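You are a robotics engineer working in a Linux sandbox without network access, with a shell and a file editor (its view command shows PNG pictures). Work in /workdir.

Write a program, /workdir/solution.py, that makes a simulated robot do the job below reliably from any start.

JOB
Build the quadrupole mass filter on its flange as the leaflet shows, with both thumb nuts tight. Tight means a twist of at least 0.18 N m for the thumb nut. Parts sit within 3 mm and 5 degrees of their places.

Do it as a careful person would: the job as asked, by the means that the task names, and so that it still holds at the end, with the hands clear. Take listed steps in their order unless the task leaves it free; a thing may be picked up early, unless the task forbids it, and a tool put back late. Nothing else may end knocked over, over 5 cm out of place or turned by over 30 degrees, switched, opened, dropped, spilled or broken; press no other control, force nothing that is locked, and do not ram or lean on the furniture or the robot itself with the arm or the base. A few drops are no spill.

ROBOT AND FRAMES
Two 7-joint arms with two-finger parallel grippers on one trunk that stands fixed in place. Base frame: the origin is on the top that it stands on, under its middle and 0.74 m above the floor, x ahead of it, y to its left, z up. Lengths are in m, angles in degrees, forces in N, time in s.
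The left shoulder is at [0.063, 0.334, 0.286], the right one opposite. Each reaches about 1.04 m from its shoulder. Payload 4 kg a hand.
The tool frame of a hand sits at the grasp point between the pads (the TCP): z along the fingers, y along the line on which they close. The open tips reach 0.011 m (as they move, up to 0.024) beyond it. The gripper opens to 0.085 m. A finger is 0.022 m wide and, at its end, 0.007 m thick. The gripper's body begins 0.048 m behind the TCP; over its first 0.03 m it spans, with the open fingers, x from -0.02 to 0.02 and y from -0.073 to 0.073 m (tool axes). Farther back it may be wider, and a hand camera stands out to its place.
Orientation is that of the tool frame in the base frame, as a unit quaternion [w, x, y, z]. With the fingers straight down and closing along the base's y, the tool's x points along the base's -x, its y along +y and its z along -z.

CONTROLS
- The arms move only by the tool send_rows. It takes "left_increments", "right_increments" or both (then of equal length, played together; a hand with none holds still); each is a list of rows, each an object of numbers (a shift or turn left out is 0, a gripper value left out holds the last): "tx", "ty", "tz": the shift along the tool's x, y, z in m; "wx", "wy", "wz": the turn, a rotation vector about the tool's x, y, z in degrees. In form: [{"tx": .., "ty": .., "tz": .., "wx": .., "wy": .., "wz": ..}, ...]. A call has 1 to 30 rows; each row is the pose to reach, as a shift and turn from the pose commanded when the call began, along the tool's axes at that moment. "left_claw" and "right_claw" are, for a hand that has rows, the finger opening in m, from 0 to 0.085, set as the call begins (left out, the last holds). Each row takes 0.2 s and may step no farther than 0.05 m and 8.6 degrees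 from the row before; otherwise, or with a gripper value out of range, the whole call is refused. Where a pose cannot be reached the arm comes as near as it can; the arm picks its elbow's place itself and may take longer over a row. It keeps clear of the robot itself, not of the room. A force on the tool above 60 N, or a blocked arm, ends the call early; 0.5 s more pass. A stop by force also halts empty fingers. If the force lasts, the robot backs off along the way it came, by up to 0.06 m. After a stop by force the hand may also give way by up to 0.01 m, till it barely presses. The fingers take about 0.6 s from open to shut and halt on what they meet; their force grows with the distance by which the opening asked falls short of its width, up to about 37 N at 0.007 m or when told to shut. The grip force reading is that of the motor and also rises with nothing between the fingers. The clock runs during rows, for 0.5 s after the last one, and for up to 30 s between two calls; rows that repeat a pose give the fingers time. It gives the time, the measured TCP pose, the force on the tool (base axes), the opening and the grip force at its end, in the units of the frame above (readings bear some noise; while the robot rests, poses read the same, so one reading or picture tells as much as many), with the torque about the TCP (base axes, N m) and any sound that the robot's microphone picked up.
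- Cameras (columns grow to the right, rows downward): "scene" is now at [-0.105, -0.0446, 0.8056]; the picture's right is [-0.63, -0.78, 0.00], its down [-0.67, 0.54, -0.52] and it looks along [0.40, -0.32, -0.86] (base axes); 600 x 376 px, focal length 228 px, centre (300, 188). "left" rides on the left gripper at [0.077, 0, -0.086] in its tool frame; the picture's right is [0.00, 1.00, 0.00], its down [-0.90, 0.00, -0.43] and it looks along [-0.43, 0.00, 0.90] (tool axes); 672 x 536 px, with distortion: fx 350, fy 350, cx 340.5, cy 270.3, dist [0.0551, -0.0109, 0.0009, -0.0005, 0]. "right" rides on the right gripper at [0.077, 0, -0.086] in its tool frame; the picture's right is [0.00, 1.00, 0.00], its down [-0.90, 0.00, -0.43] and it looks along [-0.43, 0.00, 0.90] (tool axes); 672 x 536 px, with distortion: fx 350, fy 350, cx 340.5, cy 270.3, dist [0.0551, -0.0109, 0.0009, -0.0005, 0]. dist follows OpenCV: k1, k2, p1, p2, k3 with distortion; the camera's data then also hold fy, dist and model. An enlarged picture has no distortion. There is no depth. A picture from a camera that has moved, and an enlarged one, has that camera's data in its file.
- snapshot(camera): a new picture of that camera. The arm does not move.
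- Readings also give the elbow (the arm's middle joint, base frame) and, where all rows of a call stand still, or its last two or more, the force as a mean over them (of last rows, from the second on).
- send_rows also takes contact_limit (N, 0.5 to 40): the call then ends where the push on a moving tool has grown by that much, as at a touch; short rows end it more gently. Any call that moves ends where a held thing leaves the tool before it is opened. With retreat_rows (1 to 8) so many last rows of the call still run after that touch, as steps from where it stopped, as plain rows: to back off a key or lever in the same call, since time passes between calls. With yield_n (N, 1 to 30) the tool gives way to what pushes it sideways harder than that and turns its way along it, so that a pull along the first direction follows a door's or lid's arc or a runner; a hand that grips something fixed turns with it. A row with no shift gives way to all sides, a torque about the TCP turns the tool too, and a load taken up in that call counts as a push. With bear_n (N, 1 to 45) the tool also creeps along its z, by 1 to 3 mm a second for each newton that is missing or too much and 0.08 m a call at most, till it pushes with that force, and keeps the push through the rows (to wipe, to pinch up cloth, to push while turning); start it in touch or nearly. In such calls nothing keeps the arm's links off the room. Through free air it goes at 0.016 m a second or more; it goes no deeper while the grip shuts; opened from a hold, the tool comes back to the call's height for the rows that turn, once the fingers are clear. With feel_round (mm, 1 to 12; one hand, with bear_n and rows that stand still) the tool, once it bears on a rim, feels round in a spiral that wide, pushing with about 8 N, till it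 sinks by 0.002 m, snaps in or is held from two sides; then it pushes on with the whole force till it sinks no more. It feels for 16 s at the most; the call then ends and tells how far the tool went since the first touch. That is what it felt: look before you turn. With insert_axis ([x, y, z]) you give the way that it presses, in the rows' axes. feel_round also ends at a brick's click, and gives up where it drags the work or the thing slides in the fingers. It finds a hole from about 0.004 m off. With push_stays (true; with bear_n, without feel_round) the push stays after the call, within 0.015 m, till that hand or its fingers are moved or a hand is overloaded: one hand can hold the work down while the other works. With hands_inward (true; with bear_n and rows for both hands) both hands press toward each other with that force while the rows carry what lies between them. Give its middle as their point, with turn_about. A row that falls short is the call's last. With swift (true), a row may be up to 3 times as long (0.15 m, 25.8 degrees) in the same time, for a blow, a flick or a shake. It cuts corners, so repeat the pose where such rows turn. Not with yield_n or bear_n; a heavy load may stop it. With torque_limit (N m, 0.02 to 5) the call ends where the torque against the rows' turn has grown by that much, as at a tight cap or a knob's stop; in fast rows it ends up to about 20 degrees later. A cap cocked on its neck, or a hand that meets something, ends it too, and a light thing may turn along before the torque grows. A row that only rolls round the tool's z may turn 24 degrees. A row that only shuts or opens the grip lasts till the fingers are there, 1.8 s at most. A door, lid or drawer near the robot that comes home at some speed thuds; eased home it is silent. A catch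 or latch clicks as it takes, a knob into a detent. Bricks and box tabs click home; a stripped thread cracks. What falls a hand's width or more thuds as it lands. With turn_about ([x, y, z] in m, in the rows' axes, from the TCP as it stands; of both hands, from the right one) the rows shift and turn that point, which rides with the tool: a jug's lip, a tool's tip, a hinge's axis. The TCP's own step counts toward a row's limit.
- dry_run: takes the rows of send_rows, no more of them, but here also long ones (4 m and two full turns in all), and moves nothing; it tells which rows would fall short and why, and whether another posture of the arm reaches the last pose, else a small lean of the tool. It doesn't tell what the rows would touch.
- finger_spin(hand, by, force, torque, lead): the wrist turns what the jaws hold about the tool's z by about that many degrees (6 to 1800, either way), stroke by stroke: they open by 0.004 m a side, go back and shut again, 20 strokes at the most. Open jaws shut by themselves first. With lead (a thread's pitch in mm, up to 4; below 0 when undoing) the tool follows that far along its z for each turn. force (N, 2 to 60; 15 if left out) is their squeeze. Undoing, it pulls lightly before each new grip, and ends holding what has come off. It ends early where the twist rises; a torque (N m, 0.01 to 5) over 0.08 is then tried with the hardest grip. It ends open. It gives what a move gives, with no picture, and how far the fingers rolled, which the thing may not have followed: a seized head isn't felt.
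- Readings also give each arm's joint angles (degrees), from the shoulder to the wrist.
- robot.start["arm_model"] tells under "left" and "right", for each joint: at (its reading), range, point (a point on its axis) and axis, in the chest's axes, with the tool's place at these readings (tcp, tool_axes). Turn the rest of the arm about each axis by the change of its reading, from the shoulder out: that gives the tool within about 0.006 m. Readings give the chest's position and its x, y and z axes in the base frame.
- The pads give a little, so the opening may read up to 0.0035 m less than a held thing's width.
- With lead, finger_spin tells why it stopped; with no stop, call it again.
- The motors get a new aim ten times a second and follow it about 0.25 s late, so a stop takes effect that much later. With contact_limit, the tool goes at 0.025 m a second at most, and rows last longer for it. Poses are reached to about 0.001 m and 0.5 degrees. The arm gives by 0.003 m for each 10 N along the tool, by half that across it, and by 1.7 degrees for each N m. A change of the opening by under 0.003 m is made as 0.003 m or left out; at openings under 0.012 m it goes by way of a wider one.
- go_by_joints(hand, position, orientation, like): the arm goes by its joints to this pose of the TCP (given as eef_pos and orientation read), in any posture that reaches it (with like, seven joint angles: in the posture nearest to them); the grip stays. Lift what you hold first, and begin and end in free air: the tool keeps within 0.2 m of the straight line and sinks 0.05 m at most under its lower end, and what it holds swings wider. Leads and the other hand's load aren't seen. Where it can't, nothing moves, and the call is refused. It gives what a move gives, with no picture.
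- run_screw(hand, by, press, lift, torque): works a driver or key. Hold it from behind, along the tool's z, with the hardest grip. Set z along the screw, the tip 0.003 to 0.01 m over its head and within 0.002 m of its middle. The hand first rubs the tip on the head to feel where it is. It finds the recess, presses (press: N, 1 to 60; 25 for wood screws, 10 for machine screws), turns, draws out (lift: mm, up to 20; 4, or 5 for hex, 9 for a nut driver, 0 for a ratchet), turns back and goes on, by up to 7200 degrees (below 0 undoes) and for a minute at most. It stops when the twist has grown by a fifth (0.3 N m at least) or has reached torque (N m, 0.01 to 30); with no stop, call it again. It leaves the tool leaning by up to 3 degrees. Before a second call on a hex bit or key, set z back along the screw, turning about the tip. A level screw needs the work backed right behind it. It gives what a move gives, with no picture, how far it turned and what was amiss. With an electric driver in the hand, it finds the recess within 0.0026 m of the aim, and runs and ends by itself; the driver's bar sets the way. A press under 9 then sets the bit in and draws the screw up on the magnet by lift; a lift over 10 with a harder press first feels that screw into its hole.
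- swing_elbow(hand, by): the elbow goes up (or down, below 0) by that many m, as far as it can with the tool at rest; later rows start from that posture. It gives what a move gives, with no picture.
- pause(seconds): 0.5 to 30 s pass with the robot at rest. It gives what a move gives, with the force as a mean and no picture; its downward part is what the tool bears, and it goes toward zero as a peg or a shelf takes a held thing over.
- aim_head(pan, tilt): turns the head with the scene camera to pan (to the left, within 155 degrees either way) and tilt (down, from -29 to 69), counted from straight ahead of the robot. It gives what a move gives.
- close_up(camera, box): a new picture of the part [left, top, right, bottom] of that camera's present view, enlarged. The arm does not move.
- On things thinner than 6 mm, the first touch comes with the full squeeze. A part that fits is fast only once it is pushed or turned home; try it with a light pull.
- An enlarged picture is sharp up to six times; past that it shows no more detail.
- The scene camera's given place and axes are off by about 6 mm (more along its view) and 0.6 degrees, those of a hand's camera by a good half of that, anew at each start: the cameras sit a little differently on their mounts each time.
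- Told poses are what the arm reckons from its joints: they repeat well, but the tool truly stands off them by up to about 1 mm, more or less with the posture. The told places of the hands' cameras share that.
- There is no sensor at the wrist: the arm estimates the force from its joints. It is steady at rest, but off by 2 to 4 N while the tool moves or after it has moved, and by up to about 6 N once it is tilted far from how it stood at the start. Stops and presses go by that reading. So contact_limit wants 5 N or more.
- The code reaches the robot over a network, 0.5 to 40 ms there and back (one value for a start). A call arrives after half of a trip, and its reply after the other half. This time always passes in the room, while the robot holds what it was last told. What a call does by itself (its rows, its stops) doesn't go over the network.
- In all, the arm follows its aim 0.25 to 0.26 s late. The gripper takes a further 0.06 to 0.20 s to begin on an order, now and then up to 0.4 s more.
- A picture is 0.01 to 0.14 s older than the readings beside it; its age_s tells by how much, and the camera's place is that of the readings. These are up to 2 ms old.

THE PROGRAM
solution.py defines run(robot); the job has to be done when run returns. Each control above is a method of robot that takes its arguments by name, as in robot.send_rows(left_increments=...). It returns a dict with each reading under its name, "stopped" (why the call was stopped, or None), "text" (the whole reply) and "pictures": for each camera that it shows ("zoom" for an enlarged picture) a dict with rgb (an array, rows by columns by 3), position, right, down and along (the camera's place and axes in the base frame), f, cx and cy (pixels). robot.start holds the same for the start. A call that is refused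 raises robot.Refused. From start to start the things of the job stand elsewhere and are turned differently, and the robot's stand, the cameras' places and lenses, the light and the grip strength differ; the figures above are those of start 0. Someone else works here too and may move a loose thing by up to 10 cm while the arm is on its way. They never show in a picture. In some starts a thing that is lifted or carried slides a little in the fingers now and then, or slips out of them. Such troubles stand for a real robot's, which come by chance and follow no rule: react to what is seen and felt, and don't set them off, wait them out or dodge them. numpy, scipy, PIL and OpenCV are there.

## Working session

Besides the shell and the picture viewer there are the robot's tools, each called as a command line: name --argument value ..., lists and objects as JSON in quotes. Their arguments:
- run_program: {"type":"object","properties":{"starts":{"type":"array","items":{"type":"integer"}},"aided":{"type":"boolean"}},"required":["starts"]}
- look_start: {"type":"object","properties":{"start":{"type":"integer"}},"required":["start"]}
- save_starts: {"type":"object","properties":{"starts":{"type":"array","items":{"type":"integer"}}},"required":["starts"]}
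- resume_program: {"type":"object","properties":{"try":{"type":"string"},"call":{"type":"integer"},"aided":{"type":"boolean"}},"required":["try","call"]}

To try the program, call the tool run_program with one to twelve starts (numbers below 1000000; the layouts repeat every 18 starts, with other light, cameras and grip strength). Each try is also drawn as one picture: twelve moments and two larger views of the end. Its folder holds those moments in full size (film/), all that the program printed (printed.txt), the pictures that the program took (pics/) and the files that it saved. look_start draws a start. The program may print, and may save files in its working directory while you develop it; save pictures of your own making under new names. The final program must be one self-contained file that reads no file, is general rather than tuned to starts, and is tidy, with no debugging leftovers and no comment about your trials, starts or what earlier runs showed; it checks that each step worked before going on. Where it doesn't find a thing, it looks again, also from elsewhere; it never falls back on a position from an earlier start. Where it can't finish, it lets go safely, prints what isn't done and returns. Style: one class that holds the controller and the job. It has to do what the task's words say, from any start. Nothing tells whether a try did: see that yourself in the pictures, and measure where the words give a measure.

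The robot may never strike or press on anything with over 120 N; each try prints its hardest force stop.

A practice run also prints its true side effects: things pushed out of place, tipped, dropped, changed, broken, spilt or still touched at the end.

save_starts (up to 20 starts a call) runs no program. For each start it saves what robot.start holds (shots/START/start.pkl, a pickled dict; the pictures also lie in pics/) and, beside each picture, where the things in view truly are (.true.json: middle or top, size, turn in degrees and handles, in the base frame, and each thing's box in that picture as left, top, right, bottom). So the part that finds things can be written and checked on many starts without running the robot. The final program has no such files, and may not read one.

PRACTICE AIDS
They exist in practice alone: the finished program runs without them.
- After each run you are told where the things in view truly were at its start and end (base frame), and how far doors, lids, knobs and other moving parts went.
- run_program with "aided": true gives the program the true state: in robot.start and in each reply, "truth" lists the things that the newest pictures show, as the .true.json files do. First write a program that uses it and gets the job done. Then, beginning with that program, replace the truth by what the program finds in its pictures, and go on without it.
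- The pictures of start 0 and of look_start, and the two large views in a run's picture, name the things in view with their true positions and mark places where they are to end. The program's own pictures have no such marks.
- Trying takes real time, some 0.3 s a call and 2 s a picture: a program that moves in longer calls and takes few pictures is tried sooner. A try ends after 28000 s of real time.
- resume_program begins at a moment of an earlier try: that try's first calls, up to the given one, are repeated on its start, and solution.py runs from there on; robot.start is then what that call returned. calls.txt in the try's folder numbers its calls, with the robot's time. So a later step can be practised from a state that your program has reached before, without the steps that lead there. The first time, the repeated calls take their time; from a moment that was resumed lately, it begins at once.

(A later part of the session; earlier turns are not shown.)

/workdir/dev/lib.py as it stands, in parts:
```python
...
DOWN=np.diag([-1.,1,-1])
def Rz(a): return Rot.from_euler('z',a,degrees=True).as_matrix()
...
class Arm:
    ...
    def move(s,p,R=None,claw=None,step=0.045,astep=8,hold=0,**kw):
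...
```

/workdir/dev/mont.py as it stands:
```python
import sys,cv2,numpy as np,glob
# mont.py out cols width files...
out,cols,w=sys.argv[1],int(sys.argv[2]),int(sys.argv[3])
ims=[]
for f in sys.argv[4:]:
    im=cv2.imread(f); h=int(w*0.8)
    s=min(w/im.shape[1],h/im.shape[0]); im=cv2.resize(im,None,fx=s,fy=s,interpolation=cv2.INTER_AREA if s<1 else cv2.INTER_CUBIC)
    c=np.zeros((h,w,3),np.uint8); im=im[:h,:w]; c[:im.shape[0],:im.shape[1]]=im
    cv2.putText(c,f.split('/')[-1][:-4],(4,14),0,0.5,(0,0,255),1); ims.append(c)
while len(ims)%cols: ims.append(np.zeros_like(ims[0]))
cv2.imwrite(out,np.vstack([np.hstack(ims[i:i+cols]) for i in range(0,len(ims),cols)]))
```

run_program --starts '[16]' --aided true

```text
start 16: the program ran to its end; ended at 391 s after 300 calls; force stops 1, the hardest at 60 N; side effects: wq nut1 is still touched; picture: runs/008_start16/film.png
truly, at the start (base frame, m): entrance lens middle [0.045, -0.209, 0.018], turned 4.0 degrees; white pole collar middle [0.165, -0.2, 0.024], turned 4.0 degrees; pink pole collar middle [0.159, -0.125, 0.022], turned 4.0 degrees; exit lens middle [0.039, -0.134, 0.02], turned 4.0 degrees; pole rod middle [0.584, -0.137, 0.058], turned 1.0 degrees; pole rod middle [0.628, -0.137, 0.058], turned 1.0 degrees; pole rod middle [0.672, -0.136, 0.058], turned 1.0 degrees; pole rod middle [0.716, -0.135, 0.058], turned 1.0 degrees; long sleeve middle [0.585, -0.193, 0.04], turned 1.0 degrees; short spacer middle [0.655, -0.251, 0.016], turned 149.0 degrees; long sleeve middle [0.717, -0.191, 0.04], turned 1.0 degrees; short spacer middle [0.691, -0.221, 0.016], turned -64.0 degrees; thumb nut middle [0.629, -0.193, 0.016], turned 13.0 degrees; thumb nut middle [0.606, -0.248, 0.016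], turned -35.0 degrees; quadrupole leaflet middle [0.665, 0.054, 0.133], turned -15.0 degrees; pole board middle [0.651, -0.192, 0.019], turned 1.0 degrees
truly, at the end (base frame, m): entrance lens middle [0.38, -0.19, 0.026], turned 0.0 degrees; white pole collar middle [0.381, -0.19, 0.035], turned 0.0 degrees; pink pole collar middle [0.387, -0.204, 0.063], turned 1.0 degrees; exit lens middle [0.039, -0.134, 0.02], turned 4.0 degrees; pole rod middle [0.389, -0.182, 0.081], turned 14.0 degrees; pole rod middle [0.372, -0.182, 0.081], turned 1.0 degrees; pole rod middle [0.818, -0.38, 0.006], turned 170.0 degrees; pole rod middle [0.619, -0.382, 0.006], turned -13.0 degrees; long sleeve middle [0.295, -0.108, 0.007], turned -161.0 degrees; short spacer middle [0.346, -0.19, 0.051], turned -102.0 degrees; long sleeve middle [0.42, 0.084, 0.007], turned -173.0 degrees; short spacer middle [0.414, -0.19, 0.09], turned 38.0 degrees; thumb nut middle [0.629, -0.193, 0.016], turned 13.0 degrees; thumb nut middle [0.415, -0.19, 0.163], turned -35.0 degrees; quadrupole flange middle [0.38, -0.19, 0.077], turned 0.0 degrees; pole board middle [0.651, -0.192, 0.019], turned 1.0 degrees
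] pos [209.4  17.6 277.8] [0.003, -0.016, 1.0, -0.018] F [-0.3, -0.1, -0.9] w 0.0 28.2 
lift 345.8 cmd [  39. -134.  290.] pos [340.  139.  549.5] [0.006, -0.015, 1.0, -0.022] F [0.3, -0.1, -0.3] w 0.0 27.3 
  fine 347.8 cmd [ 380.  -190.   174.4] pos [362.9 129.3 432.5] [0.009, -0.015, 1.0, -0.023] F [0.2, -0.2, -1.2] w 0.0 27.3 
  fine 349.3 cmd [ 397.1 -509.3  -83.7] pos [374.6  13.9 348.5] [0.012, -0.015, 0.999, -0.027] F [0.2, 0.3, -0.7] w 0.0 27.7 
  fine 350.1 cmd [ 402.5 -713.2 -257.8] pos [375.7  12.6 347.5] [0.01, -0.015, 0.999, -0.031] F [-1.1, 1.7, -0.6] w 0.0 27.2 
entry 353.3 cmd [ 406.8 -915.8 -439.9] pos [376.9  11.2 338.3] [0.01, -0.015, 0.999, -0.031] F [2.0, -0.7, -0.6] w 0.0 27.4 
slide 360.0 cmd [ 406.8 -915.8  155.4] pos [375.5  21.9 433.1] [0.017, -0.022, 0.999, -0.045] F [0.8, 1.1, -0.9] w 0.0 28.0 
seat 0.1524 362.1 cmd [ 406.8 -915.8  148.4] pos [375.2  21.3 426.1] [0.017, -0.023, 0.999, -0.045] F [0.0, -0.2, -0.7] w 0.0 28.1 
open 364.2 cmd [ 406.8 -915.8  148.4] pos [375.2  21.2 426.1] [0.017, -0.022, 0.999, -0.045] F [0.0, -0.1, -0.7] w 0.0488 0.1 
['chest axes: [[1.0, 0.0, 0.0], [0.0, 1.0, 0.0], [0.0, 0.0, 1.0]]', 'head pan, tilt: [-24.7, 62.1]', 'stops so far: 1, the hardest at 60 N']
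STOP stopped in row 15 (left hand): the arm was blocked (hand on something outside); the commanded pose is now the measured one
STOP stopped in row 2 (left hand): the held thing left the tool; the commanded pose is now the measured one
  fine 376.8 cmd [ 606.  -248.    37.9] pos [ 607.7 -248.8   38.6] [0.002, 1.0, -0.001, 0.002] F [1.3, -0.6, 0.6] w 0.0367 0.1 
  fine 377.7 cmd [ 604.3 -247.2   37.2] pos [ 606.6 -247.3   37.9] [0.002, 1.0, -0.001, 0.003] F [0.2, -0.5, -0.5] w 0.0367 0.1 
  fine 378.6 cmd [ 603.7 -247.9   37.1] pos [ 606.2 -248.4   38. ] [0.002, 1.0, -0.001, 0.003] F [0.8, -0.7, -0.7] w 0.0367 0.0 
grip 381.6 cmd [ 603.5 -247.5   37. ] pos [ 605.4 -247.9   38.3] [0.002, 1.0, -0.001, 0.003] F [1.2, -0.8, -0.8] w 0.0239 38.3 
lift 385.1 cmd [ 606. -248.  290.] pos [ 606.5 -248.3  291.4] [0.001, 1.0, -0.002, 0.003] F [0.3, -1.1, -1.6] w 0.0239 39.1 
  fine 387.9 cmd [ 414.  -190.   185.9] pos [ 415.3 -190.   186.2] [0.002, 1.0, -0.001, 0.003] F [1.0, -0.1, -0.2] w 0.0239 38.5 
  fine 388.8 cmd [ 412.7 -190.   185.6] pos [ 414.3 -189.9  186. ] [0.002, 1.0, -0.001, 0.003] F [0.3, -0.6, -1.1] w 0.0239 38.7 
  fine 389.7 cmd [ 412.4 -190.1  185.4] pos [ 414.3 -189.9  186. ] [0.002, 1.0, -0.001, 0.003] F [0.3, -0.6, -1.2] w 0.0239 38.9
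```

```bash
cd /workdir; grep -v "^\['chest" runs/008_start16/printed.txt | head -90 | cut -c1-170
```

```text
  fine 12.3 cmd [  45.  -209.    34.4] pos [  71.4 -193.4   43.8] [0.0, -0.032, 0.999, -0.001] F [-1.3, -1.5, -0.2] w 0.0524 0.0 
  fine 13.2 cmd [  18.6 -224.6   25. ] pos [  44.4 -209.    34.2] [0.0, -0.032, 0.999, 0.0] F [0.4, -0.7, -1.0] w 0.0524 0.2 
  fine 14.1 cmd [  19.2 -224.6   25.2] pos [  45.8 -208.4   34.5] [0.0, -0.032, 0.999, -0.001] F [0.6, -0.5, -0.4] w 0.0524 0.0 
grip 17.1 cmd [  18.4 -225.2   25.1] pos [  44.5 -209.    35. ] [0.0, -0.032, 0.999, 0.0] F [0.2, -0.4, 0.4] w 0.04 38.1 
lift 20.5 cmd [  45. -209.  290.] pos [  71.8 -193.1  299.7] [0.0, -0.032, 0.999, 0.0] F [-0.7, 0.1, -2.2] w 0.04 38.4 
  fine 24.0 cmd [ 380.  -190.   174.4] pos [ 406.3 -175.5  183.6] [-0.001, 0.001, 1.0, -0.001] F [0.3, 0.0, -2.5] w 0.04 38.1 
  fine 25.0 cmd [ 353.7 -204.5  165.2] pos [ 379.4 -190.3  174.4] [0.001, 0.004, 1.0, 0.0] F [0.2, 0.0, -1.6] w 0.04 38.3 
  fine 25.9 cmd [ 354.3 -204.2  165.2] pos [ 381.1 -189.8  175. ] [0.001, 0.003, 1.0, 0.0] F [-0.4, 0.0, -1.6] w 0.04 38.4 
entry 29.4 cmd [ 353.2 -204.4  155.6] pos [ 379.7 -190.7  165.2] [0.001, 0.004, 1.0, 0.0] F [0.6, 1.2, -2.4] w 0.04 38.7 
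STOP stopped in row 4 (left hand): the force on the tool changed by as much as was asked; the commanded pose now lies on the row's line, as far along as the tool got
slide 30.8 cmd [ 379.6 -190.6  153.6] pos [ 379.6 -190.6  153.6] [0.0, 0.004, 1.0, 0.0] F [-0.2, 0.5, 0.3] w 0.04 39.1 
open 32.5 cmd [ 379.6 -190.6  153.6] pos [ 379.6 -190.6  153.6] [0.0, 0.004, 1.0, 0.0] F [-0.3, 0.1, -0.3] w 0.0484 0.0 
  fine 37.8 cmd [ 165.  -200.    43.4] pos [ 165.  -200.2   43.2] [0.001, -0.034, 0.999, 0.002] F [1.0, 0.6, -1.5] w 0.0524 0.0 
grip 39.9 cmd [ 165.  -200.    43.4] pos [ 165.2 -200.1   43.3] [0.001, -0.038, 0.999, 0.001] F [0.6, 0.5, -0.8] w 0.04 39.2 
lift 43.1 cmd [ 165. -200.  290.] pos [ 165.  -200.3  290.8] [0.001, -0.038, 0.999, 0.002] F [0.7, 0.3, -2.8] w 0.04 39.3 
  fine 45.9 cmd [ 380.  -190.   183.4] pos [ 379.9 -188.9  183.3] [-0.001, -0.004, 1.0, 0.0] F [-1.0, 1.4, -3.3] w 0.04 38.5 
  fine 46.8 cmd [ 380.1 -191.1  183.5] pos [ 380.4 -190.   183.5] [-0.002, -0.004, 1.0, 0.0] F [0.5, 1.6, -2.4] w 0.04 39.0 
  fine 47.7 cmd [ 379.7 -191.1  183.4] pos [ 380.5 -190.1  183.8] [-0.001, -0.004, 1.0, 0.0] F [0.5, 1.6, -2.5] w 0.04 38.9 
entry 51.2 cmd [ 379.2 -191.   174. ] pos [ 379.8 -190.   173.7] [0.0, -0.004, 1.0, 0.0] F [1.7, -0.1, -2.5] w 0.04 38.7 
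STOP stopped in row 5 (left hand): the force on the tool changed by as much as was asked; the commanded pose now lies on the row's line, as far along as the tool got
slide 52.7 cmd [ 379.8 -190.6  162.4] pos [ 379.8 -190.6  162.4] [-0.001, -0.004, 1.0, 0.0] F [1.0, 0.3, -0.6] w 0.04 38.4 
open 54.5 cmd [ 379.8 -190.6  162.4] pos [ 379.8 -190.6  162.3] [-0.001, -0.004, 1.0, 0.0] F [0.0, 0.3, 0.7] w 0.0475 0.0 
  fine 71.1 cmd [ 585.  -193.    82.3] pos [ 586.1 -194.1   82. ] [0.001, 1.0, -0.003, 0.0] F [0.1, -2.1, -1.6] w 0.0265 0.0 
  fine 72.0 cmd [ 583.9 -191.9   82.6] pos [ 585.2 -193.5   82.3] [0.001, 1.0, -0.003, 0.0] F [0.9, 0.3, -1.0] w 0.0265 0.0 
  fine 72.9 cmd [ 583.7 -191.4   82.7] pos [ 584.3 -193.1   82.3] [0.001, 1.0, -0.003, 0.0] F [0.6, -0.2, -1.4] w 0.0265 0.0 
grip 75.9 cmd [ 584.4 -191.3   82.7] pos [ 584.8 -192.1   82.2] [0.001, 1.0, -0.003, 0.0] F [0.6, -1.2, -1.2] w 0.0131 39.1 
lift 78.8 cmd [ 585. -193.  290.] pos [ 585.9 -193.9  289.9] [0.001, 1.0, -0.003, 0.0] F [-0.1, -0.5, -1.5] w 0.0131 39.0 
  fine 81.6 cmd [ 346.  -190.   230.3] pos [ 346.5 -190.2  230.5] [0.001, 1.0, -0.003, 0.0] F [1.1, -1.5, 0.6] w 0.0131 38.5 
  fine 82.5 cmd [ 345.5 -189.8  230.1] pos [ 346.8 -190.2  230.7] [0.001, 1.0, -0.003, 0.0] F [1.1, -1.5, 0.7] w 0.0131 39.1 
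  fine 83.4 cmd [ 344.7 -189.6  229.8] pos [ 345.6 -189.6  229.5] [0.001, 1.0, -0.003, 0.0] F [1.3, -1.9, 0.1] w 0.0131 38.8 
STOP stopped in row 9 (right hand): the force on the tool changed by as much as was asked; the commanded pose now lies on the row's line, as far along as the tool got
entry 86.7 cmd [ 346.4 -189.9  225. ] pos [ 346.4 -189.9  225. ] [0.001, 1.0, -0.003, 0.0] F [-0.9, -0.4, 1.5] w 0.0131 38.6 
open 88.4 cmd [ 346.4 -189.9  225. ] pos [ 346.4 -189.9  224.9] [0.001, 1.0, -0.003, 0.0] F [-0.7, -0.5, 1.0] w 0.0223 0.1 
  fine 94.3 cmd [ 717.  -191.    82.3] pos [ 716.8 -190.2   80.8] [0.002, 1.0, 0.001, -0.002] F [0.4, -1.7, 0.5] w 0.0265 0.1 
  fine 95.2 cmd [ 717.2 -191.8   83.8] pos [ 716.5 -191.2   83.1] [0.001, 1.0, 0.001, -0.002] F [0.4, -0.4, 0.1] w 0.0265 0.0 
  fine 96.1 cmd [ 717.7 -191.6   83.1] pos [ 716.9 -191.1   82.1] [0.001, 1.0, 0.001, -0.002] F [0.1, -0.3, -0.4] w 0.0265 0.1 
grip 98.2 cmd [ 717.7 -191.6   83.1] pos [ 716.9 -191.1   82.1] [0.001, 1.0, 0.001, -0.002] F [0.2, -0.3, -0.2] w 0.0131 39.1 
lift 101.5 cmd [ 717. -191.  290.] pos [ 716.3 -190.1  276.3] [0.001, 1.0, 0.001, 0.0] F [1.4, -0.2, -0.4] w 0.0131 38.8 
  fine 105.6 cmd [ 414.  -190.   230.3] pos [ 414.6 -190.2  223.7] [0.001, 1.0, 0.001, 0.003] F [-1.4, -1.5, 17.9] w 0.0131 38.9 
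  fine 106.5 cmd [ 413.4 -189.8  236.9] pos [ 413.6 -190.1  223.7] [0.002, 1.0, 0.001, 0.002] F [2.0, -1.2, 4.2] w 0.0131 38.3 
  fine 107.5 cmd [ 413.8 -189.7  243.6] pos [ 413.6 -190.   228.8] [0.001, 1.0, 0.001, -0.002] F [0.6, -0.4, -1.8] w 0.0131 39.0 
entry 111.0 cmd [ 414.2 -189.7  236.1] pos [ 413.6 -190.   222.8] [0.001, 1.0, 0.001, -0.002] F [0.7, 0.5, 2.2] w 0.0131 39.0 
STOP stopped in row 2 (right hand): the force on the tool changed by as much as was asked; the commanded pose now lies on the row's line, as far along as the tool got
slide 112.0 cmd [ 413.9 -189.9  222.8] pos [ 413.9 -189.9  222.8] [0.001, 1.0, 0.001, 0.0] F [2.4, 0.4, 1.4] w 0.0131 38.9 
open 113.9 cmd [ 413.9 -189.9  222.8] pos [ 413.6 -190.   222.6] [0.001, 1.0, 0.001, 0.0] F [1.2, 0.2, 1.3] w 0.0223 0.1 
  fine 126.9 cmd [ 159.  -125.    39.4] pos [ 159.6 -123.6   38.4] [0.001, -0.032, 0.999, -0.002] F [-0.2, 0.7, -1.0] w 0.0517 0.1 
  fine 127.8 cmd [ 158.4 -126.4   40.4] pos [ 158.9 -125.4   39.5] [0.001, -0.032, 0.999, -0.002] F [-0.4, 0.5, -0.8] w 0.0517 0.1 
  fine 128.7 cmd [ 158.5 -126.    40.3] pos [ 158.9 -125.4   39.5] [0.001, -0.032, 0.999, -0.002] F [-0.3, 0.6, -0.8] w 0.0517 0.2 
grip 131.6 cmd [ 158.6 -125.6   40.2] pos [ 159.4 -124.4   39.5] [0.001, -0.032, 0.999, -0.002] F [1.0, 1.3, -0.6] w 0.04 38.6 
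lift 135.6 cmd [ 159. -125.  290.] pos [ 158.6 -124.5  288.7] [0.001, -0.032, 0.999, -0.002] F [0.5, 0.1, -2.1] w 0.04 39.1 
STOP stopped in row 4 (left hand): the force on the tool passed its limit at 60 N (the readings are from after the stop); the commanded pose is now the measured one
  fine 139.4 cmd [ 381.5 -193.3  216.3] pos [ 381.5 -193.3  216.3] [0.01, 0.003, 1.0, -0.008] F [0.2, 0.0, -1.5] w 0.04 37.9 
  fine 140.5 cmd [ 380.  -190.   179.4] pos [ 381.3 -190.7  189.9] [0.006, 0.003, 1.0, -0.011] F [-1.3, 1.1, 12.5] w 0.0409 21.3 
  fine 141.4 cmd [ 378.7 -189.3  168.9] pos [ 380.2 -190.2  184. ] [0.004, 0.003, 1.0, -0.013] F [1.0, -0.6, 16.6] w 0.0425 17.1 
STOP stopped in row 7 (left hand): the force on the tool changed by as much as was asked; the commanded pose now lies on the row's line, as far along as the tool got
entry 144.2 cmd [ 378.6 -189.6  167.3] pos [ 378.6 -189.6  167.3] [0.01, 0.003, 1.0, -0.008] F [-1.2, -2.0, 0.6] w 0.0428 15.1 
open 146.7 cmd [ 378.6 -189.6  167.3] pos [ 377.2 -188.3  164. ] [0.008, 0.003, 1.0, -0.005] F [-0.1, -1.4, -1.1] w 0.052 1.5 
  fine 161.1 cmd [ 584.  -137.   122.3] pos [ 583.1 -137.2  122.2] [-0.002, 1.0, 0.002, 0.001] F [0.4, 0.4, -1.2] w 0.0223 0.1 
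  fine 162.0 cmd [ 584.9 -136.8  122.5] pos [ 584.5 -136.4  122.4] [-0.002, 1.0, 0.002, 0.002] F [1.4, -0.2, -1.5] w 0.0223 0.1 
  fine 162.9 cmd [ 584.4 -137.4  122.4] pos [ 583.2 -137.1  122.3] [-0.002, 1.0, 0.002, 0.002] F [1.4, 0.1, -0.9] w 0.0223 0.0 
grip 165.9 cmd [ 585.2 -137.3  122.5] pos [ 584.4 -136.4  122.1] [-0.002, 1.0, 0.002, 0.002] F [1.8, -0.4, -0.1] w 0.0121 38.5 
lift 169.3 cmd [ 584. -137.  290.] pos [ 583.1 -137.1  288.9] [-0.002, 1.0, 0.002, 0.001] F [1.2, 0.1, -1.5] w 0.0121 38.7 
  fine 172.7 cmd [ 388.  -182.   236.3] pos [ 390.7 -181.3  247.3] [-0.003, 1.0, 0.002, 0.009] F [0.4, -0.9, 23.4] w 0.0121 38.4 
  fine 173.6 cmd [ 385.3 -182.7  225.4] pos [ 389.  -181.9  237.3] [-0.003, 1.0, 0.003, 0.01] F [1.4, -1.0, 25.7] w 0.0121 38.2 
  fine 174.5 cmd [ 384.3 -182.8  224.4] pos [ 387.9 -181.6  236.3] [-0.003, 1.0, 0.003, 0.01] F [1.7, -1.6, 25.0] w 0.0121 39.5 
entry 178.0 cmd [ 384.4 -183.2  215.5] pos [ 388.  -181.8  227.4] [-0.004, 1.0, 0.002, 0.01] F [1.0, -0.4, 27.9] w 0.0121 39.0 
STOP stopped in row 5 (right hand): the force on the tool changed by as much as was asked; the commanded pose now lies on the row's line, as far along as the tool got
slide 179.6 cmd [ 389.6 -181.5  214.2] pos [ 389.6 -181.5  214.2] [-0.002, 1.0, 0.003, 0.011] F [1.0, 1.3, -1.0] w 0.0121 39.2 
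open 181.3 cmd [ 389.6 -181.5  214.2] pos [ 389.9 -181.4  215.3] [-0.002, 1.0, 0.002, 0.011] F [0.4, 0.1, 0.0] w 0.02 0.1 
  fine 187.2 cmd [ 628.  -137.   122.3] pos [ 627.4 -137.5  123.8] [0.002, 1.0, -0.002, 0.001] F [0.5, -1.1, -1.3] w 0.0239 0.1 
  fine 188.2 cmd [ 628.6 -136.5  120.9] pos [ 628.2 -137.3  122. ] [0.002, 1.0, -0.002, 0.001] F [1.7, -0.7, -0.1] w 0.0239 0.0 
  fine 189.1 cmd [ 628.4 -136.2  121.2] pos [ 628.2 -137.2  122.2] [0.002, 1.0, -0.002, 0.001] F [1.7, -0.8, -0.1] w 0.0239 0.1 
grip 191.0 cmd [ 628.4 -136.2  121.2] pos [ 628.2 -137.3  122.1] [0.002, 1.0, -0.002, 0.001] F [1.7, -0.8, 0.0] w 0.0121 38.4 
lift 193.9 cmd [ 628. -137.  290.] pos [ 627.4 -137.4  291. ] [0.002, 1.0, -0.002, 0.0] F [0.9, -0.1, -1.1] w 0.0121 38.7 
  fine 196.9 cmd [ 372.  -182.   236.3] pos [ 371.2 -182.2  237.1] [0.002, 1.0, -0.002, 0.001] F [0.8, -0.7, -1.1] w 0.0121 38.6 
  fine 197.8 cmd [ 372.8 -181.8  235.6] pos [ 372.6 -181.6  236.7] [0.002, 1.0, -0.002, 0.001] F [0.6, 0.2, -1.9] w 0.0121 39.1 
  fine 198.7 cmd [ 372.2 -182.2  235.2] pos [ 372.2 -182.8  236.2] [0.002, 1.0, -0.002, 0.001] F [1.3, -1.0, -1.3] w 0.0121 38.9 
entry 202.2 cmd [ 372.  -181.4  226.4] pos [ 372.1 -181.2  227.8] [0.002, 1.0, -0.002, 0.001] F [1.0, -0.1, -1.3] w 0.0121 38.7 
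slide 205.9 cmd [ 372.  -181.4  148.3] pos [ 372.1 -181.7  149.1] [0.002, 1.0, -0.002, 0.001] F [0.9, 0.4, -0.7] w 0.0121 38.8 
STOP stopped in row 8 (right hand): the force on the tool changed by as much as was asked; the commanded pose now lies on the row's line, as far along as the tool got
seat 0.1453 208.1 cmd [ 371.9 -181.6  145.6] pos [ 371.9 -181.6  145.6] [0.002, 1.0, -0.002, 0.001] F [1.2, 0.2, 0.8] w 0.0121 38.7 
open 209.8 cmd [ 371.9 -181.6  145.6] pos [ 371.9 -181.6  145.6] [0.002, 1.0, -0.002, 0.001] F [1.3, 0.4, 0.5] w 0.02 0.1 
  fine 214.9 cmd [ 672.  -136.   122.3] pos [ 671.5 -135.3  121.2] [-0.001, 1.0, -0.001, 0.0] F [2.1, -0.2, -0.8] w 0.0239 0.1 
  fine 215.8 cmd [ 672.5 -136.7  123.5] pos [ 672.4 -135.9  122.6] [-0.001, 1.0, -0.001, 0.0] F [1.8, -0.9, -0.1] w 0.0239 0.1 
  fine 216.8 cmd [ 672.1 -136.8  123.2] pos [ 672.4 -135.8  122.6] [-0.001, 1.0, -0.001, 0.0] F [1.7, -0.9, -0.1] w 0.0239 0.0 
grip 219.8 cmd [ 671.7 -137.   123. ] pos [ 671.1 -136.2  122.8] [-0.001, 1.0, -0.001, 0.0] F [0.5, 0.6, -0.6] w 0.0121 38.9 
lift 222.7 cmd [ 672. -136.  290.] pos [ 671.2 -135.8  288.3] [-0.001, 1.0, -0.001, -0.001] F [0.3, 0.4, -2.0] w 0.0121 38.8 
  fine 226.0 cmd [ 388.  -198.   236.3] pos [ 387.7 -198.4  235.6] [-0.001, 1.0, -0.001, 0.0] F [1.6, -1.6, -2.4] w 0.0121 38.5 
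  fine 226.9 cmd [ 388.3 -197.6  237.1] pos [ 388.2 -197.4  236.2] [-0.001, 1.0, -0.001, 0.0] F [1.5, -1.6, -1.8] w 0.0121 38.9 
  fine 227.8 cmd [ 388.1 -198.2  237.2] pos [ 388.1 -198.2  236.8] [-0.001, 1.0, -0.001, 0.0] F [0.4, -1.6, -1.5] w 0.0121 39.2 
```

View /workdir/runs/008_start16/film.png

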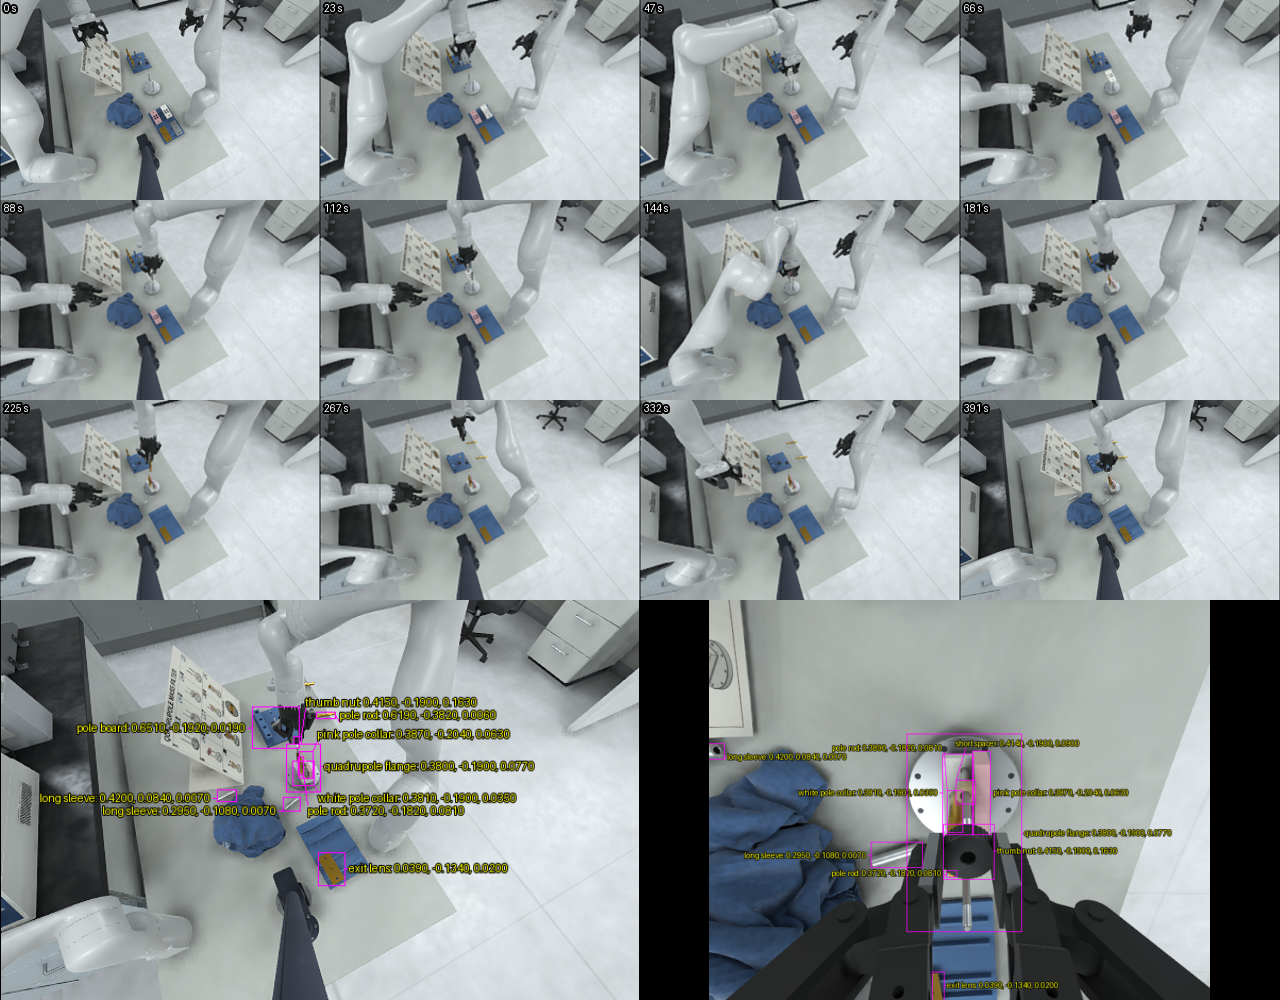

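```bash
cd /workdir; rm view/g*; python3 -c "
import pickle,cv2,numpy as np
log=pickle.load(open('runs/008_start16/log.pkl','rb'))
for i,(t,h,l,p) in enumerate(log):
    cv2.imwrite(f'view/g{i:02d}_{t}.png',p['rgb'][...,::-1])
print(len(log))
"; python3 dev/mont.py view/a.png 4 440 view/g0[1-35-79]_* view/g1[01]_* view/g1[45]_* view/g5[3-4]_*;  python3 dev/mont.py view/b.png 4 440 view/g08_* view/g2[0156]_* view/g3[678]_*
```

```text
51[ WARN:0@0.134] global loadsave.cpp:275 findDecoder imread_('view/g5[3-4]_*'): can't open/read file: check file path/integrity
Traceback (most recent call last):
  File "/workdir/dev/mont.py", line 7, in <module>
    s=min(w/im.shape[1],h/im.shape[0]); im=cv2.resize(im,None,fx=s,fy=s,interpolation=cv2.INTER_AREA if s<1 else cv2.INTER_CUBIC)
            ^^^^^^^^
AttributeError: 'NoneType' object has no attribute 'shape'
```

View /workdir/view/a.png

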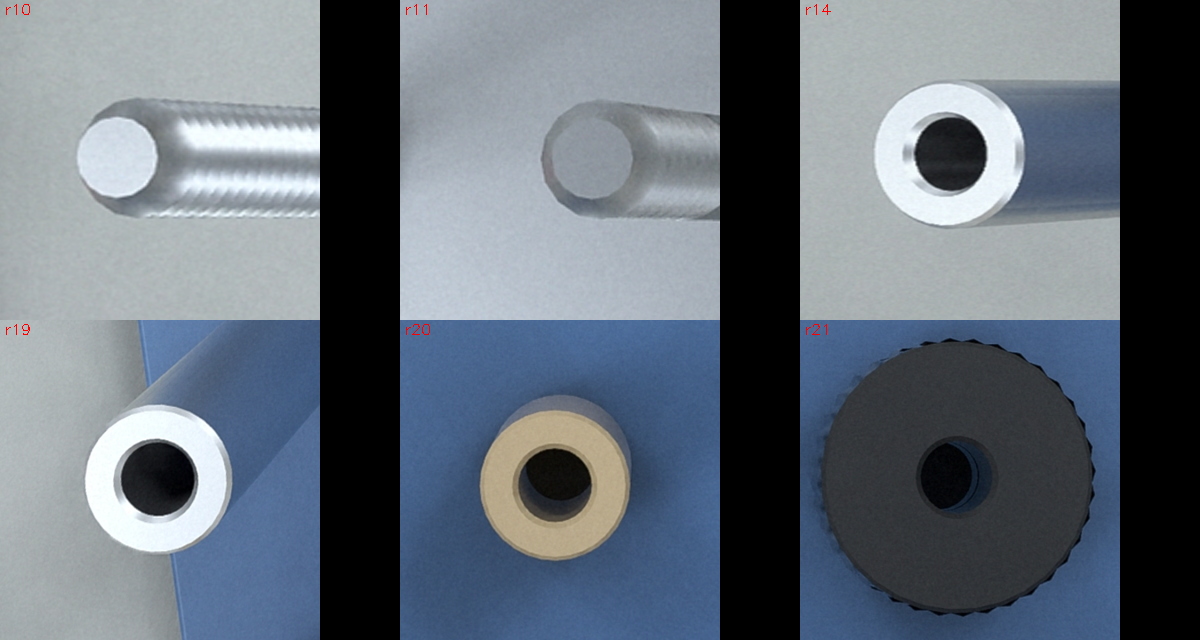

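```bash
cd /workdir; python3 dev/mont.py view/a.png 4 440 view/g0[1-35-79]_* view/g1[01]_* view/g2[1]_* view/g37_* view/g49_*
```

```text
(no output)
```

View /workdir/view/a.png

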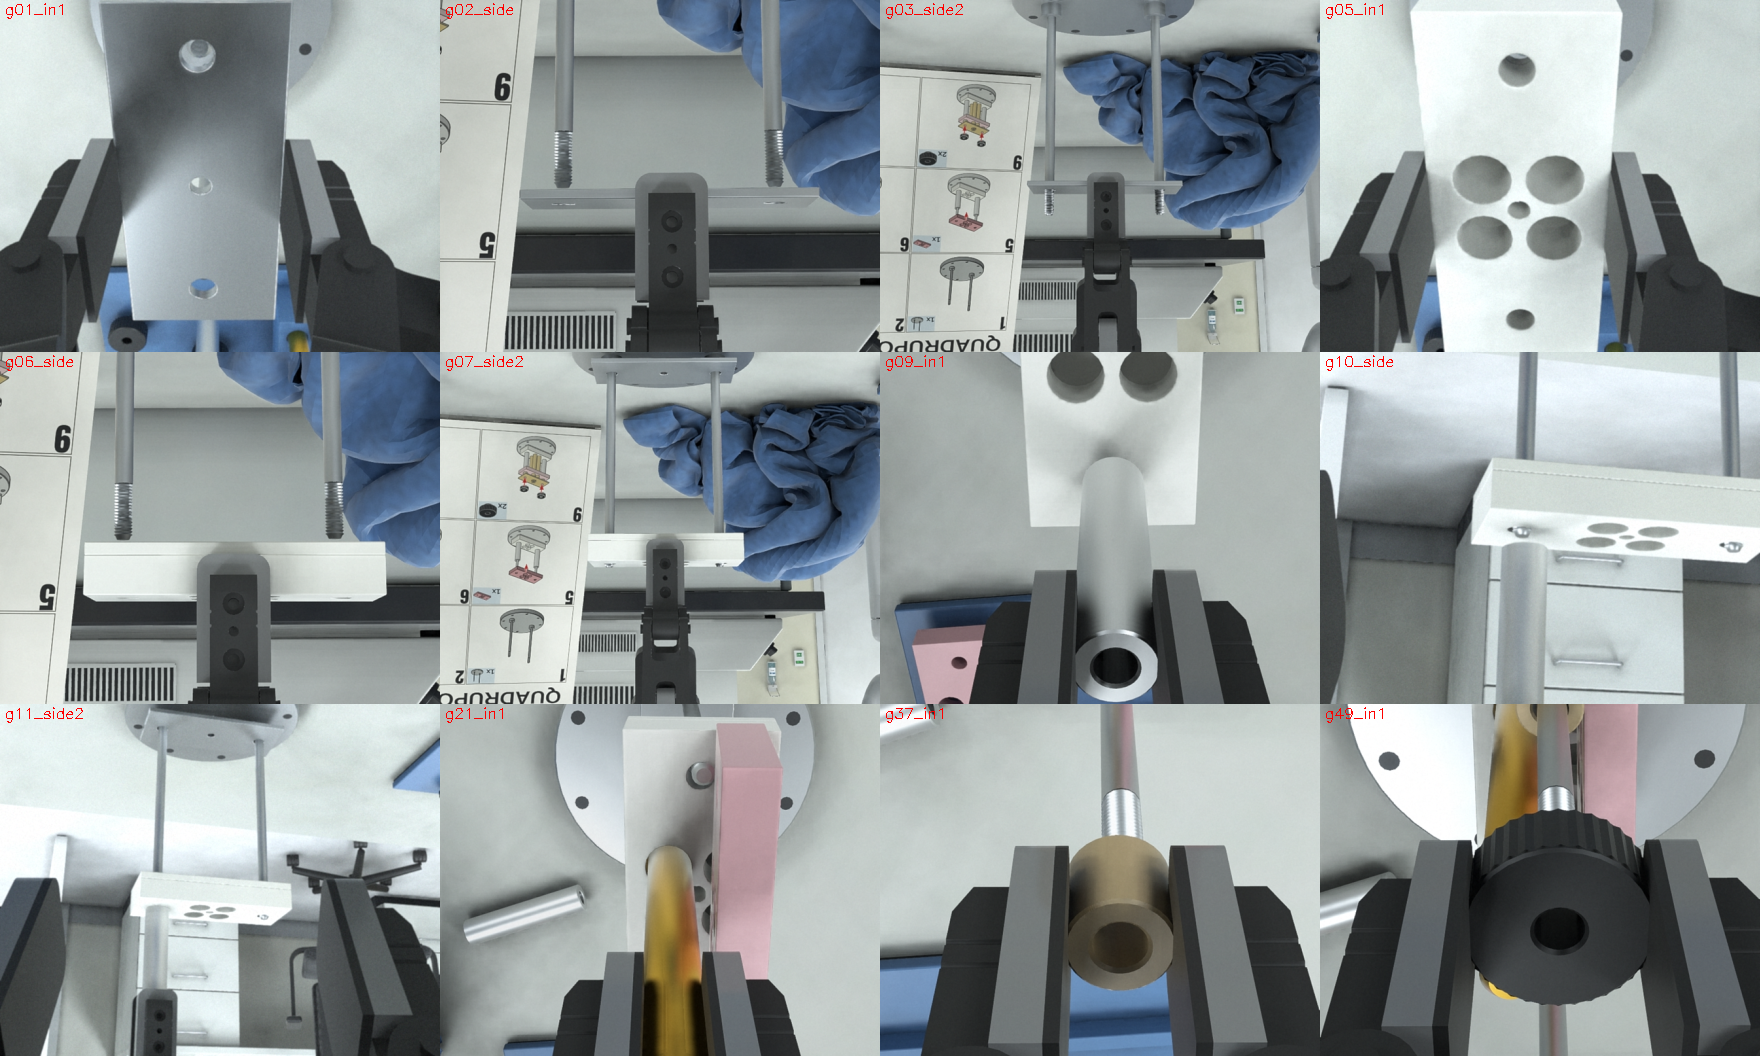

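```bash
cd /workdir
cat dev/lib.py > solution.py; cat >> solution.py <<'EOF'
def run(robot):
    A=Arm(robot); L=Arm(robot,'left')
    def err(X): return np.round((np.array(X.last[X.h+'_eef_pos'])-X.p)*1e3,1)
    def rows(X,ds):
        X.last=robot.send_rows(**{X.h+'_increments':[dict(zip(['tx','ty','tz'],map(float,X.R.T@np.array(d)))) for d in ds]}); X.p=X.p+np.array(ds[-1])
    L.move(L.p+[0,0,0.05]); L.move([0.3,0.1,0.35])
    for X,yaw in ((A,180),(L,0)):
        if X is L: A.move([0.38,-0.55,0.3])
        X.move([0.38,-0.19,0.3],Rz(yaw*0.5)@DOWN); X.move([0.38,-0.19,0.29],Rz(yaw)@DOWN); print(X.h,'arrive',err(X),X.last[X.h+'_joint angles'])
        o=[]
        for i in range(4): X.last=robot.pause(seconds=0.5); o.append(err(X))
        print('pause',*o)
        for ax in range(3):
            o=[];p0=X.p.copy()
            for s in [1]*5+[-1]*5:
                d=np.zeros(3); d[ax]=0.0003*s; rows(X,[d]); o.append('%.1f>%.1f'%((X.p-p0)[ax]*1e3,(np.array(X.last[X.h+'_eef_pos'])-p0)[ax]*1e3))
            print('axis',ax,*o,err(X))
        for step in (0.001,0.005):
            o=[]
            for i in range(8):
                X.move(X.p-[0,0,0.01],step=step); o.append(err(X))
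            print('down',step,*o); X.move(X.p+[0,0,0.08])
        for r0 in (0.002,0.001):
          o=[]
          for k in range(4):
            X.move(X.p+np.array([0.02,0.015,0.01])*(-1)**k); e0=err(X)
            rows(X,[[r0*(1-i/10)*np.cos(i*2.1),r0*(1-i/10)*np.sin(i*2.1),0] for i in range(11)]); o+=[e0,'>',err(X),'|']
          print('dither',r0,*o)
        print(X.last[X.h+'_joint angles'])
EOF
```

```text
(no output)
```

run_program --starts '[16]' --aided true

```text
start 16: the program ran to its end; ended at 188 s after 143 calls; force stops 0; side effects: none; picture: runs/009_start16/film.png
truly, at the start (base frame, m): entrance lens middle [0.045, -0.209, 0.018], turned 4.0 degrees; white pole collar middle [0.165, -0.2, 0.024], turned 4.0 degrees; pink pole collar middle [0.159, -0.125, 0.022], turned 4.0 degrees; exit lens middle [0.039, -0.134, 0.02], turned 4.0 degrees; pole rod middle [0.584, -0.137, 0.058], turned 1.0 degrees; pole rod middle [0.628, -0.137, 0.058], turned 1.0 degrees; pole rod middle [0.672, -0.136, 0.058], turned 1.0 degrees; pole rod middle [0.716, -0.135, 0.058], turned 1.0 degrees; long sleeve middle [0.585, -0.193, 0.04], turned 1.0 degrees; short spacer middle [0.655, -0.251, 0.016], turned 149.0 degrees; long sleeve middle [0.717, -0.191, 0.04], turned 1.0 degrees; short spacer middle [0.691, -0.221, 0.016], turned -64.0 degrees; thumb nut middle [0.629, -0.193, 0.016], turned 13.0 degrees; thumb nut middle [0.606, -0.248, 0.016], turned -35.0 degrees; quadrupole leaflet middle [0.665, 0.054, 0.133], turned -15.0 degrees; pole board middle [0.651, -0.192, 0.019], turned 1.0 degrees
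truly, at the end (base frame, m): entrance lens middle [0.045, -0.209, 0.018], turned 4.0 degrees; white pole collar middle [0.165, -0.2, 0.024], turned 4.0 degrees; pink pole collar middle [0.159, -0.125, 0.022], turned 4.0 degrees; exit lens middle [0.039, -0.134, 0.02], turned 4.0 degrees; pole rod middle [0.584, -0.137, 0.058], turned 1.0 degrees; pole rod middle [0.628, -0.137, 0.058], turned 1.0 degrees; pole rod middle [0.672, -0.136, 0.058], turned 1.0 degrees; pole rod middle [0.716, -0.135, 0.058], turned 1.0 degrees; long sleeve middle [0.585, -0.193, 0.04], turned 1.0 degrees; short spacer middle [0.655, -0.251, 0.016], turned 149.0 degrees; long sleeve middle [0.717, -0.191, 0.04], turned 1.0 degrees; short spacer middle [0.691, -0.221, 0.016], turned -64.0 degrees; thumb nut middle [0.629, -0.193, 0.016], turned 13.0 degrees; thumb nut middle [0.606, -0.248, 0.016], turned -35.0 degrees; quadrupole flange middle [0.38, -0.19, 0.077], turned 0.0 degrees; blue lab t-shirt middle [0.267, 0.042, 0.044], its own corners (two of the hem, then the upper outer ends) [[0.276, -0.052, 0.004], [0.248, 0.052, 0.002], [0.396, -0.039, 0.012], [0.208, -0.027, 0.001]], the middle of its top edge [0.3, 0.152, 0.004], 12% lying open
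right arrive [0.  0.1 0.4] [28.8, 7.1, 5.9, 102.2, -0.6, 70.8, -22.4]
pause [0.  0.1 0.6] [0.1 0.1 0.5] [0.  0.1 0.6] [0.  0.1 0.6]
axis 0 0.3>0.0 0.6>0.9 0.9>0.8 1.2>0.8 1.5>0.8 1.2>0.8 0.9>0.8 0.6>0.8 0.3>0.8 0.0>-0.2 [-0.2  0.2  0.3]
axis 1 0.3>0.2 0.6>0.2 0.9>1.3 1.2>1.2 1.5>1.2 1.2>1.2 0.9>1.2 0.6>1.2 0.3>-0.1 0.0>0.0 [0.1 0.  0.2]
axis 2 0.3>0.2 0.6>0.2 0.9>1.3 1.2>1.3 1.5>1.2 1.2>1.2 0.9>1.2 0.6>1.2 0.3>-0.1 0.0>0.0 [-0.2  0.1  0. ]
down 0.001 [-0.3 -0.4 -0.3] [ 0.4 -0.4 -0.1] [ 0.2 -0.6 -0.2] [-0.4 -0.2 -0.2] [0.2 0.  0.1] [ 0.1 -0.3  0.2] [ 0.1 -0.4  0. ] [ 0.4 -0.2 -0.1]
down 0.005 [-0.3 -0.1  0. ] [ 0.2 -0.1  0.3] [ 0.   0.  -0.2] [ 0.1 -0.2 -0.1] [0.1 0.  0.2] [ 0.4 -0.2  0.2] [-0.4  0.2 -0.3] [0.  0.3 0.2]
dither 0.002 [-0.1 -0.1  0.2] > [-0.4 -0.1 -0.1] | [-0.2 -0.3 -0.5] > [-0.5 -0.2 -0.2] | [0. 0. 0.] > [-0.1 -0.4 -0.2] | [-0.4 -0.5  0. ] > [-0.3  0.1  0.1] |
dither 0.001 [0.1 0.4 0.3] > [-0.2 -0.2 -0.1] | [-0.2  0.  -0.4] > [-0.2  0.3  0. ] | [ 0.4  0.3 -0.1] > [ 0.1  0.  -0.2] | [-0.4 -0.1 -0.3] > [-0.5 -0.1 -0.1] |
[29.9, 7.0, 7.2, 102.4, -0.7, 70.7, -22.4]
left arrive [ 0.1 -0.2 -0.5] [50.7, 46.6, -23.0, 41.8, 16.5, 93.8, 114.2]
pause [ 0.2 -0.1 -0.2] [ 0.2 -0.1 -0.2] [ 0.2 -0.1 -0.3] [ 0.2 -0.1 -0.2]
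axis 0 0.3>0.2 0.6>0.2 0.9>0.2 1.2>1.1 1.5>1.1 1.2>1.1 0.9>1.1 0.6>0.1 0.3>0.1 0.0>0.1 [ 0.1 -0.1 -0.5]
axis 1 0.3>-0.1 0.6>-0.1 0.9>1.3 1.2>1.2 1.5>1.2 1.2>1.2 0.9>1.2 0.6>0.3 0.3>0.7 0.0>-0.4 [-0.7 -0.4 -0.3]
axis 2 0.3>-0.3 0.6>-0.2 0.9>0.1 1.2>0.8 1.5>0.7 1.2>0.6 0.9>0.7 0.6>0.7 0.3>-0.4 0.0>-0.4 [-0.3 -0.5 -0.4]
down 0.001 [-0.3 -0.3 -0.5] [ 0.3 -0.3 -0.1] [ 0.  -0.1 -0.2] [-0.1 -0.1 -0.3] [-0.3 -0.2  0.1] [-0.8  0.1 -0.1] [-0.1 -0.2 -0.7] [-0.1 -0.3 -0.5]
down 0.005 [-0.1 -0.6 -0.2] [-0.1 -0.6 -0.4] [-0.4 -0.3 -0.5] [-0.2 -0.1 -0.4] [-0.4  0.1  0. ] [-0.4  0.  -1. ] [-0.1 -0.6 -0.1] [-0.1 -0.4 -0.7]
dither 0.002 [-0.6 -0.2 -0.2] > [-0.5 -1.  -0.6] | [ 0.3  0.3 -0.7] > [-0.1 -0.4 -0.5] | [-0.1 -0.7  0. ] > [-0.5  0.  -0.1] | [-0.7 -0.3 -0.6] > [-0.4  0.  -0.2] |
dither 0.001 [-0.9  0.   0. ] > [ 0.3 -0.4 -0.3] | [ 0.1 -0.2 -0.8] > [ 0.3 -0.4 -0.7] | [-0.4  0.  -0.3] > [ 0.1  0.  -0.1] | [0.2 0.3 0.1] > [-0.2 -0.1 -0.5] |
[50.3, 46.7, -24.1, 41.9, 17.4, 93.8, 113.8]
```

```bash
cd /workdir; cat $(ls -d runs/* | tail -1)/printed.txt
```

```text
right arrive [0.  0.1 0.4] [28.8, 7.1, 5.9, 102.2, -0.6, 70.8, -22.4]
pause [0.  0.1 0.6] [0.1 0.1 0.5] [0.  0.1 0.6] [0.  0.1 0.6]
axis 0 0.3>0.0 0.6>0.9 0.9>0.8 1.2>0.8 1.5>0.8 1.2>0.8 0.9>0.8 0.6>0.8 0.3>0.8 0.0>-0.2 [-0.2  0.2  0.3]
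axis 1 0.3>0.2 0.6>0.2 0.9>1.3 1.2>1.2 1.5>1.2 1.2>1.2 0.9>1.2 0.6>1.2 0.3>-0.1 0.0>0.0 [0.1 0.  0.2]
axis 2 0.3>0.2 0.6>0.2 0.9>1.3 1.2>1.3 1.5>1.2 1.2>1.2 0.9>1.2 0.6>1.2 0.3>-0.1 0.0>0.0 [-0.2  0.1  0. ]
down 0.001 [-0.3 -0.4 -0.3] [ 0.4 -0.4 -0.1] [ 0.2 -0.6 -0.2] [-0.4 -0.2 -0.2] [0.2 0.  0.1] [ 0.1 -0.3  0.2] [ 0.1 -0.4  0. ] [ 0.4 -0.2 -0.1]
down 0.005 [-0.3 -0.1  0. ] [ 0.2 -0.1  0.3] [ 0.   0.  -0.2] [ 0.1 -0.2 -0.1] [0.1 0.  0.2] [ 0.4 -0.2  0.2] [-0.4  0.2 -0.3] [0.  0.3 0.2]
dither 0.002 [-0.1 -0.1  0.2] > [-0.4 -0.1 -0.1] | [-0.2 -0.3 -0.5] > [-0.5 -0.2 -0.2] | [0. 0. 0.] > [-0.1 -0.4 -0.2] | [-0.4 -0.5  0. ] > [-0.3  0.1  0.1] |
dither 0.001 [0.1 0.4 0.3] > [-0.2 -0.2 -0.1] | [-0.2  0.  -0.4] > [-0.2  0.3  0. ] | [ 0.4  0.3 -0.1] > [ 0.1  0.  -0.2] | [-0.4 -0.1 -0.3] > [-0.5 -0.1 -0.1] |
[29.9, 7.0, 7.2, 102.4, -0.7, 70.7, -22.4]
left arrive [ 0.1 -0.2 -0.5] [50.7, 46.6, -23.0, 41.8, 16.5, 93.8, 114.2]
pause [ 0.2 -0.1 -0.2] [ 0.2 -0.1 -0.2] [ 0.2 -0.1 -0.3] [ 0.2 -0.1 -0.2]
axis 0 0.3>0.2 0.6>0.2 0.9>0.2 1.2>1.1 1.5>1.1 1.2>1.1 0.9>1.1 0.6>0.1 0.3>0.1 0.0>0.1 [ 0.1 -0.1 -0.5]
axis 1 0.3>-0.1 0.6>-0.1 0.9>1.3 1.2>1.2 1.5>1.2 1.2>1.2 0.9>1.2 0.6>0.3 0.3>0.7 0.0>-0.4 [-0.7 -0.4 -0.3]
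axis 2 0.3>-0.3 0.6>-0.2 0.9>0.1 1.2>0.8 1.5>0.7 1.2>0.6 0.9>0.7 0.6>0.7 0.3>-0.4 0.0>-0.4 [-0.3 -0.5 -0.4]
down 0.001 [-0.3 -0.3 -0.5] [ 0.3 -0.3 -0.1] [ 0.  -0.1 -0.2] [-0.1 -0.1 -0.3] [-0.3 -0.2  0.1] [-0.8  0.1 -0.1] [-0.1 -0.2 -0.7] [-0.1 -0.3 -0.5]
down 0.005 [-0.1 -0.6 -0.2] [-0.1 -0.6 -0.4] [-0.4 -0.3 -0.5] [-0.2 -0.1 -0.4] [-0.4  0.1  0. ] [-0.4  0.  -1. ] [-0.1 -0.6 -0.1] [-0.1 -0.4 -0.7]
dither 0.002 [-0.6 -0.2 -0.2] > [-0.5 -1.  -0.6] | [ 0.3  0.3 -0.7] > [-0.1 -0.4 -0.5] | [-0.1 -0.7  0. ] > [-0.5  0.  -0.1] | [-0.7 -0.3 -0.6] > [-0.4  0.  -0.2] |
dither 0.001 [-0.9  0.   0. ] > [ 0.3 -0.4 -0.3] | [ 0.1 -0.2 -0.8] > [ 0.3 -0.4 -0.7] | [-0.4  0.  -0.3] > [ 0.1  0.  -0.1] | [0.2 0.3 0.1] > [-0.2 -0.1 -0.5] |
[50.3, 46.7, -24.1, 41.9, 17.4, 93.8, 113.8]
```

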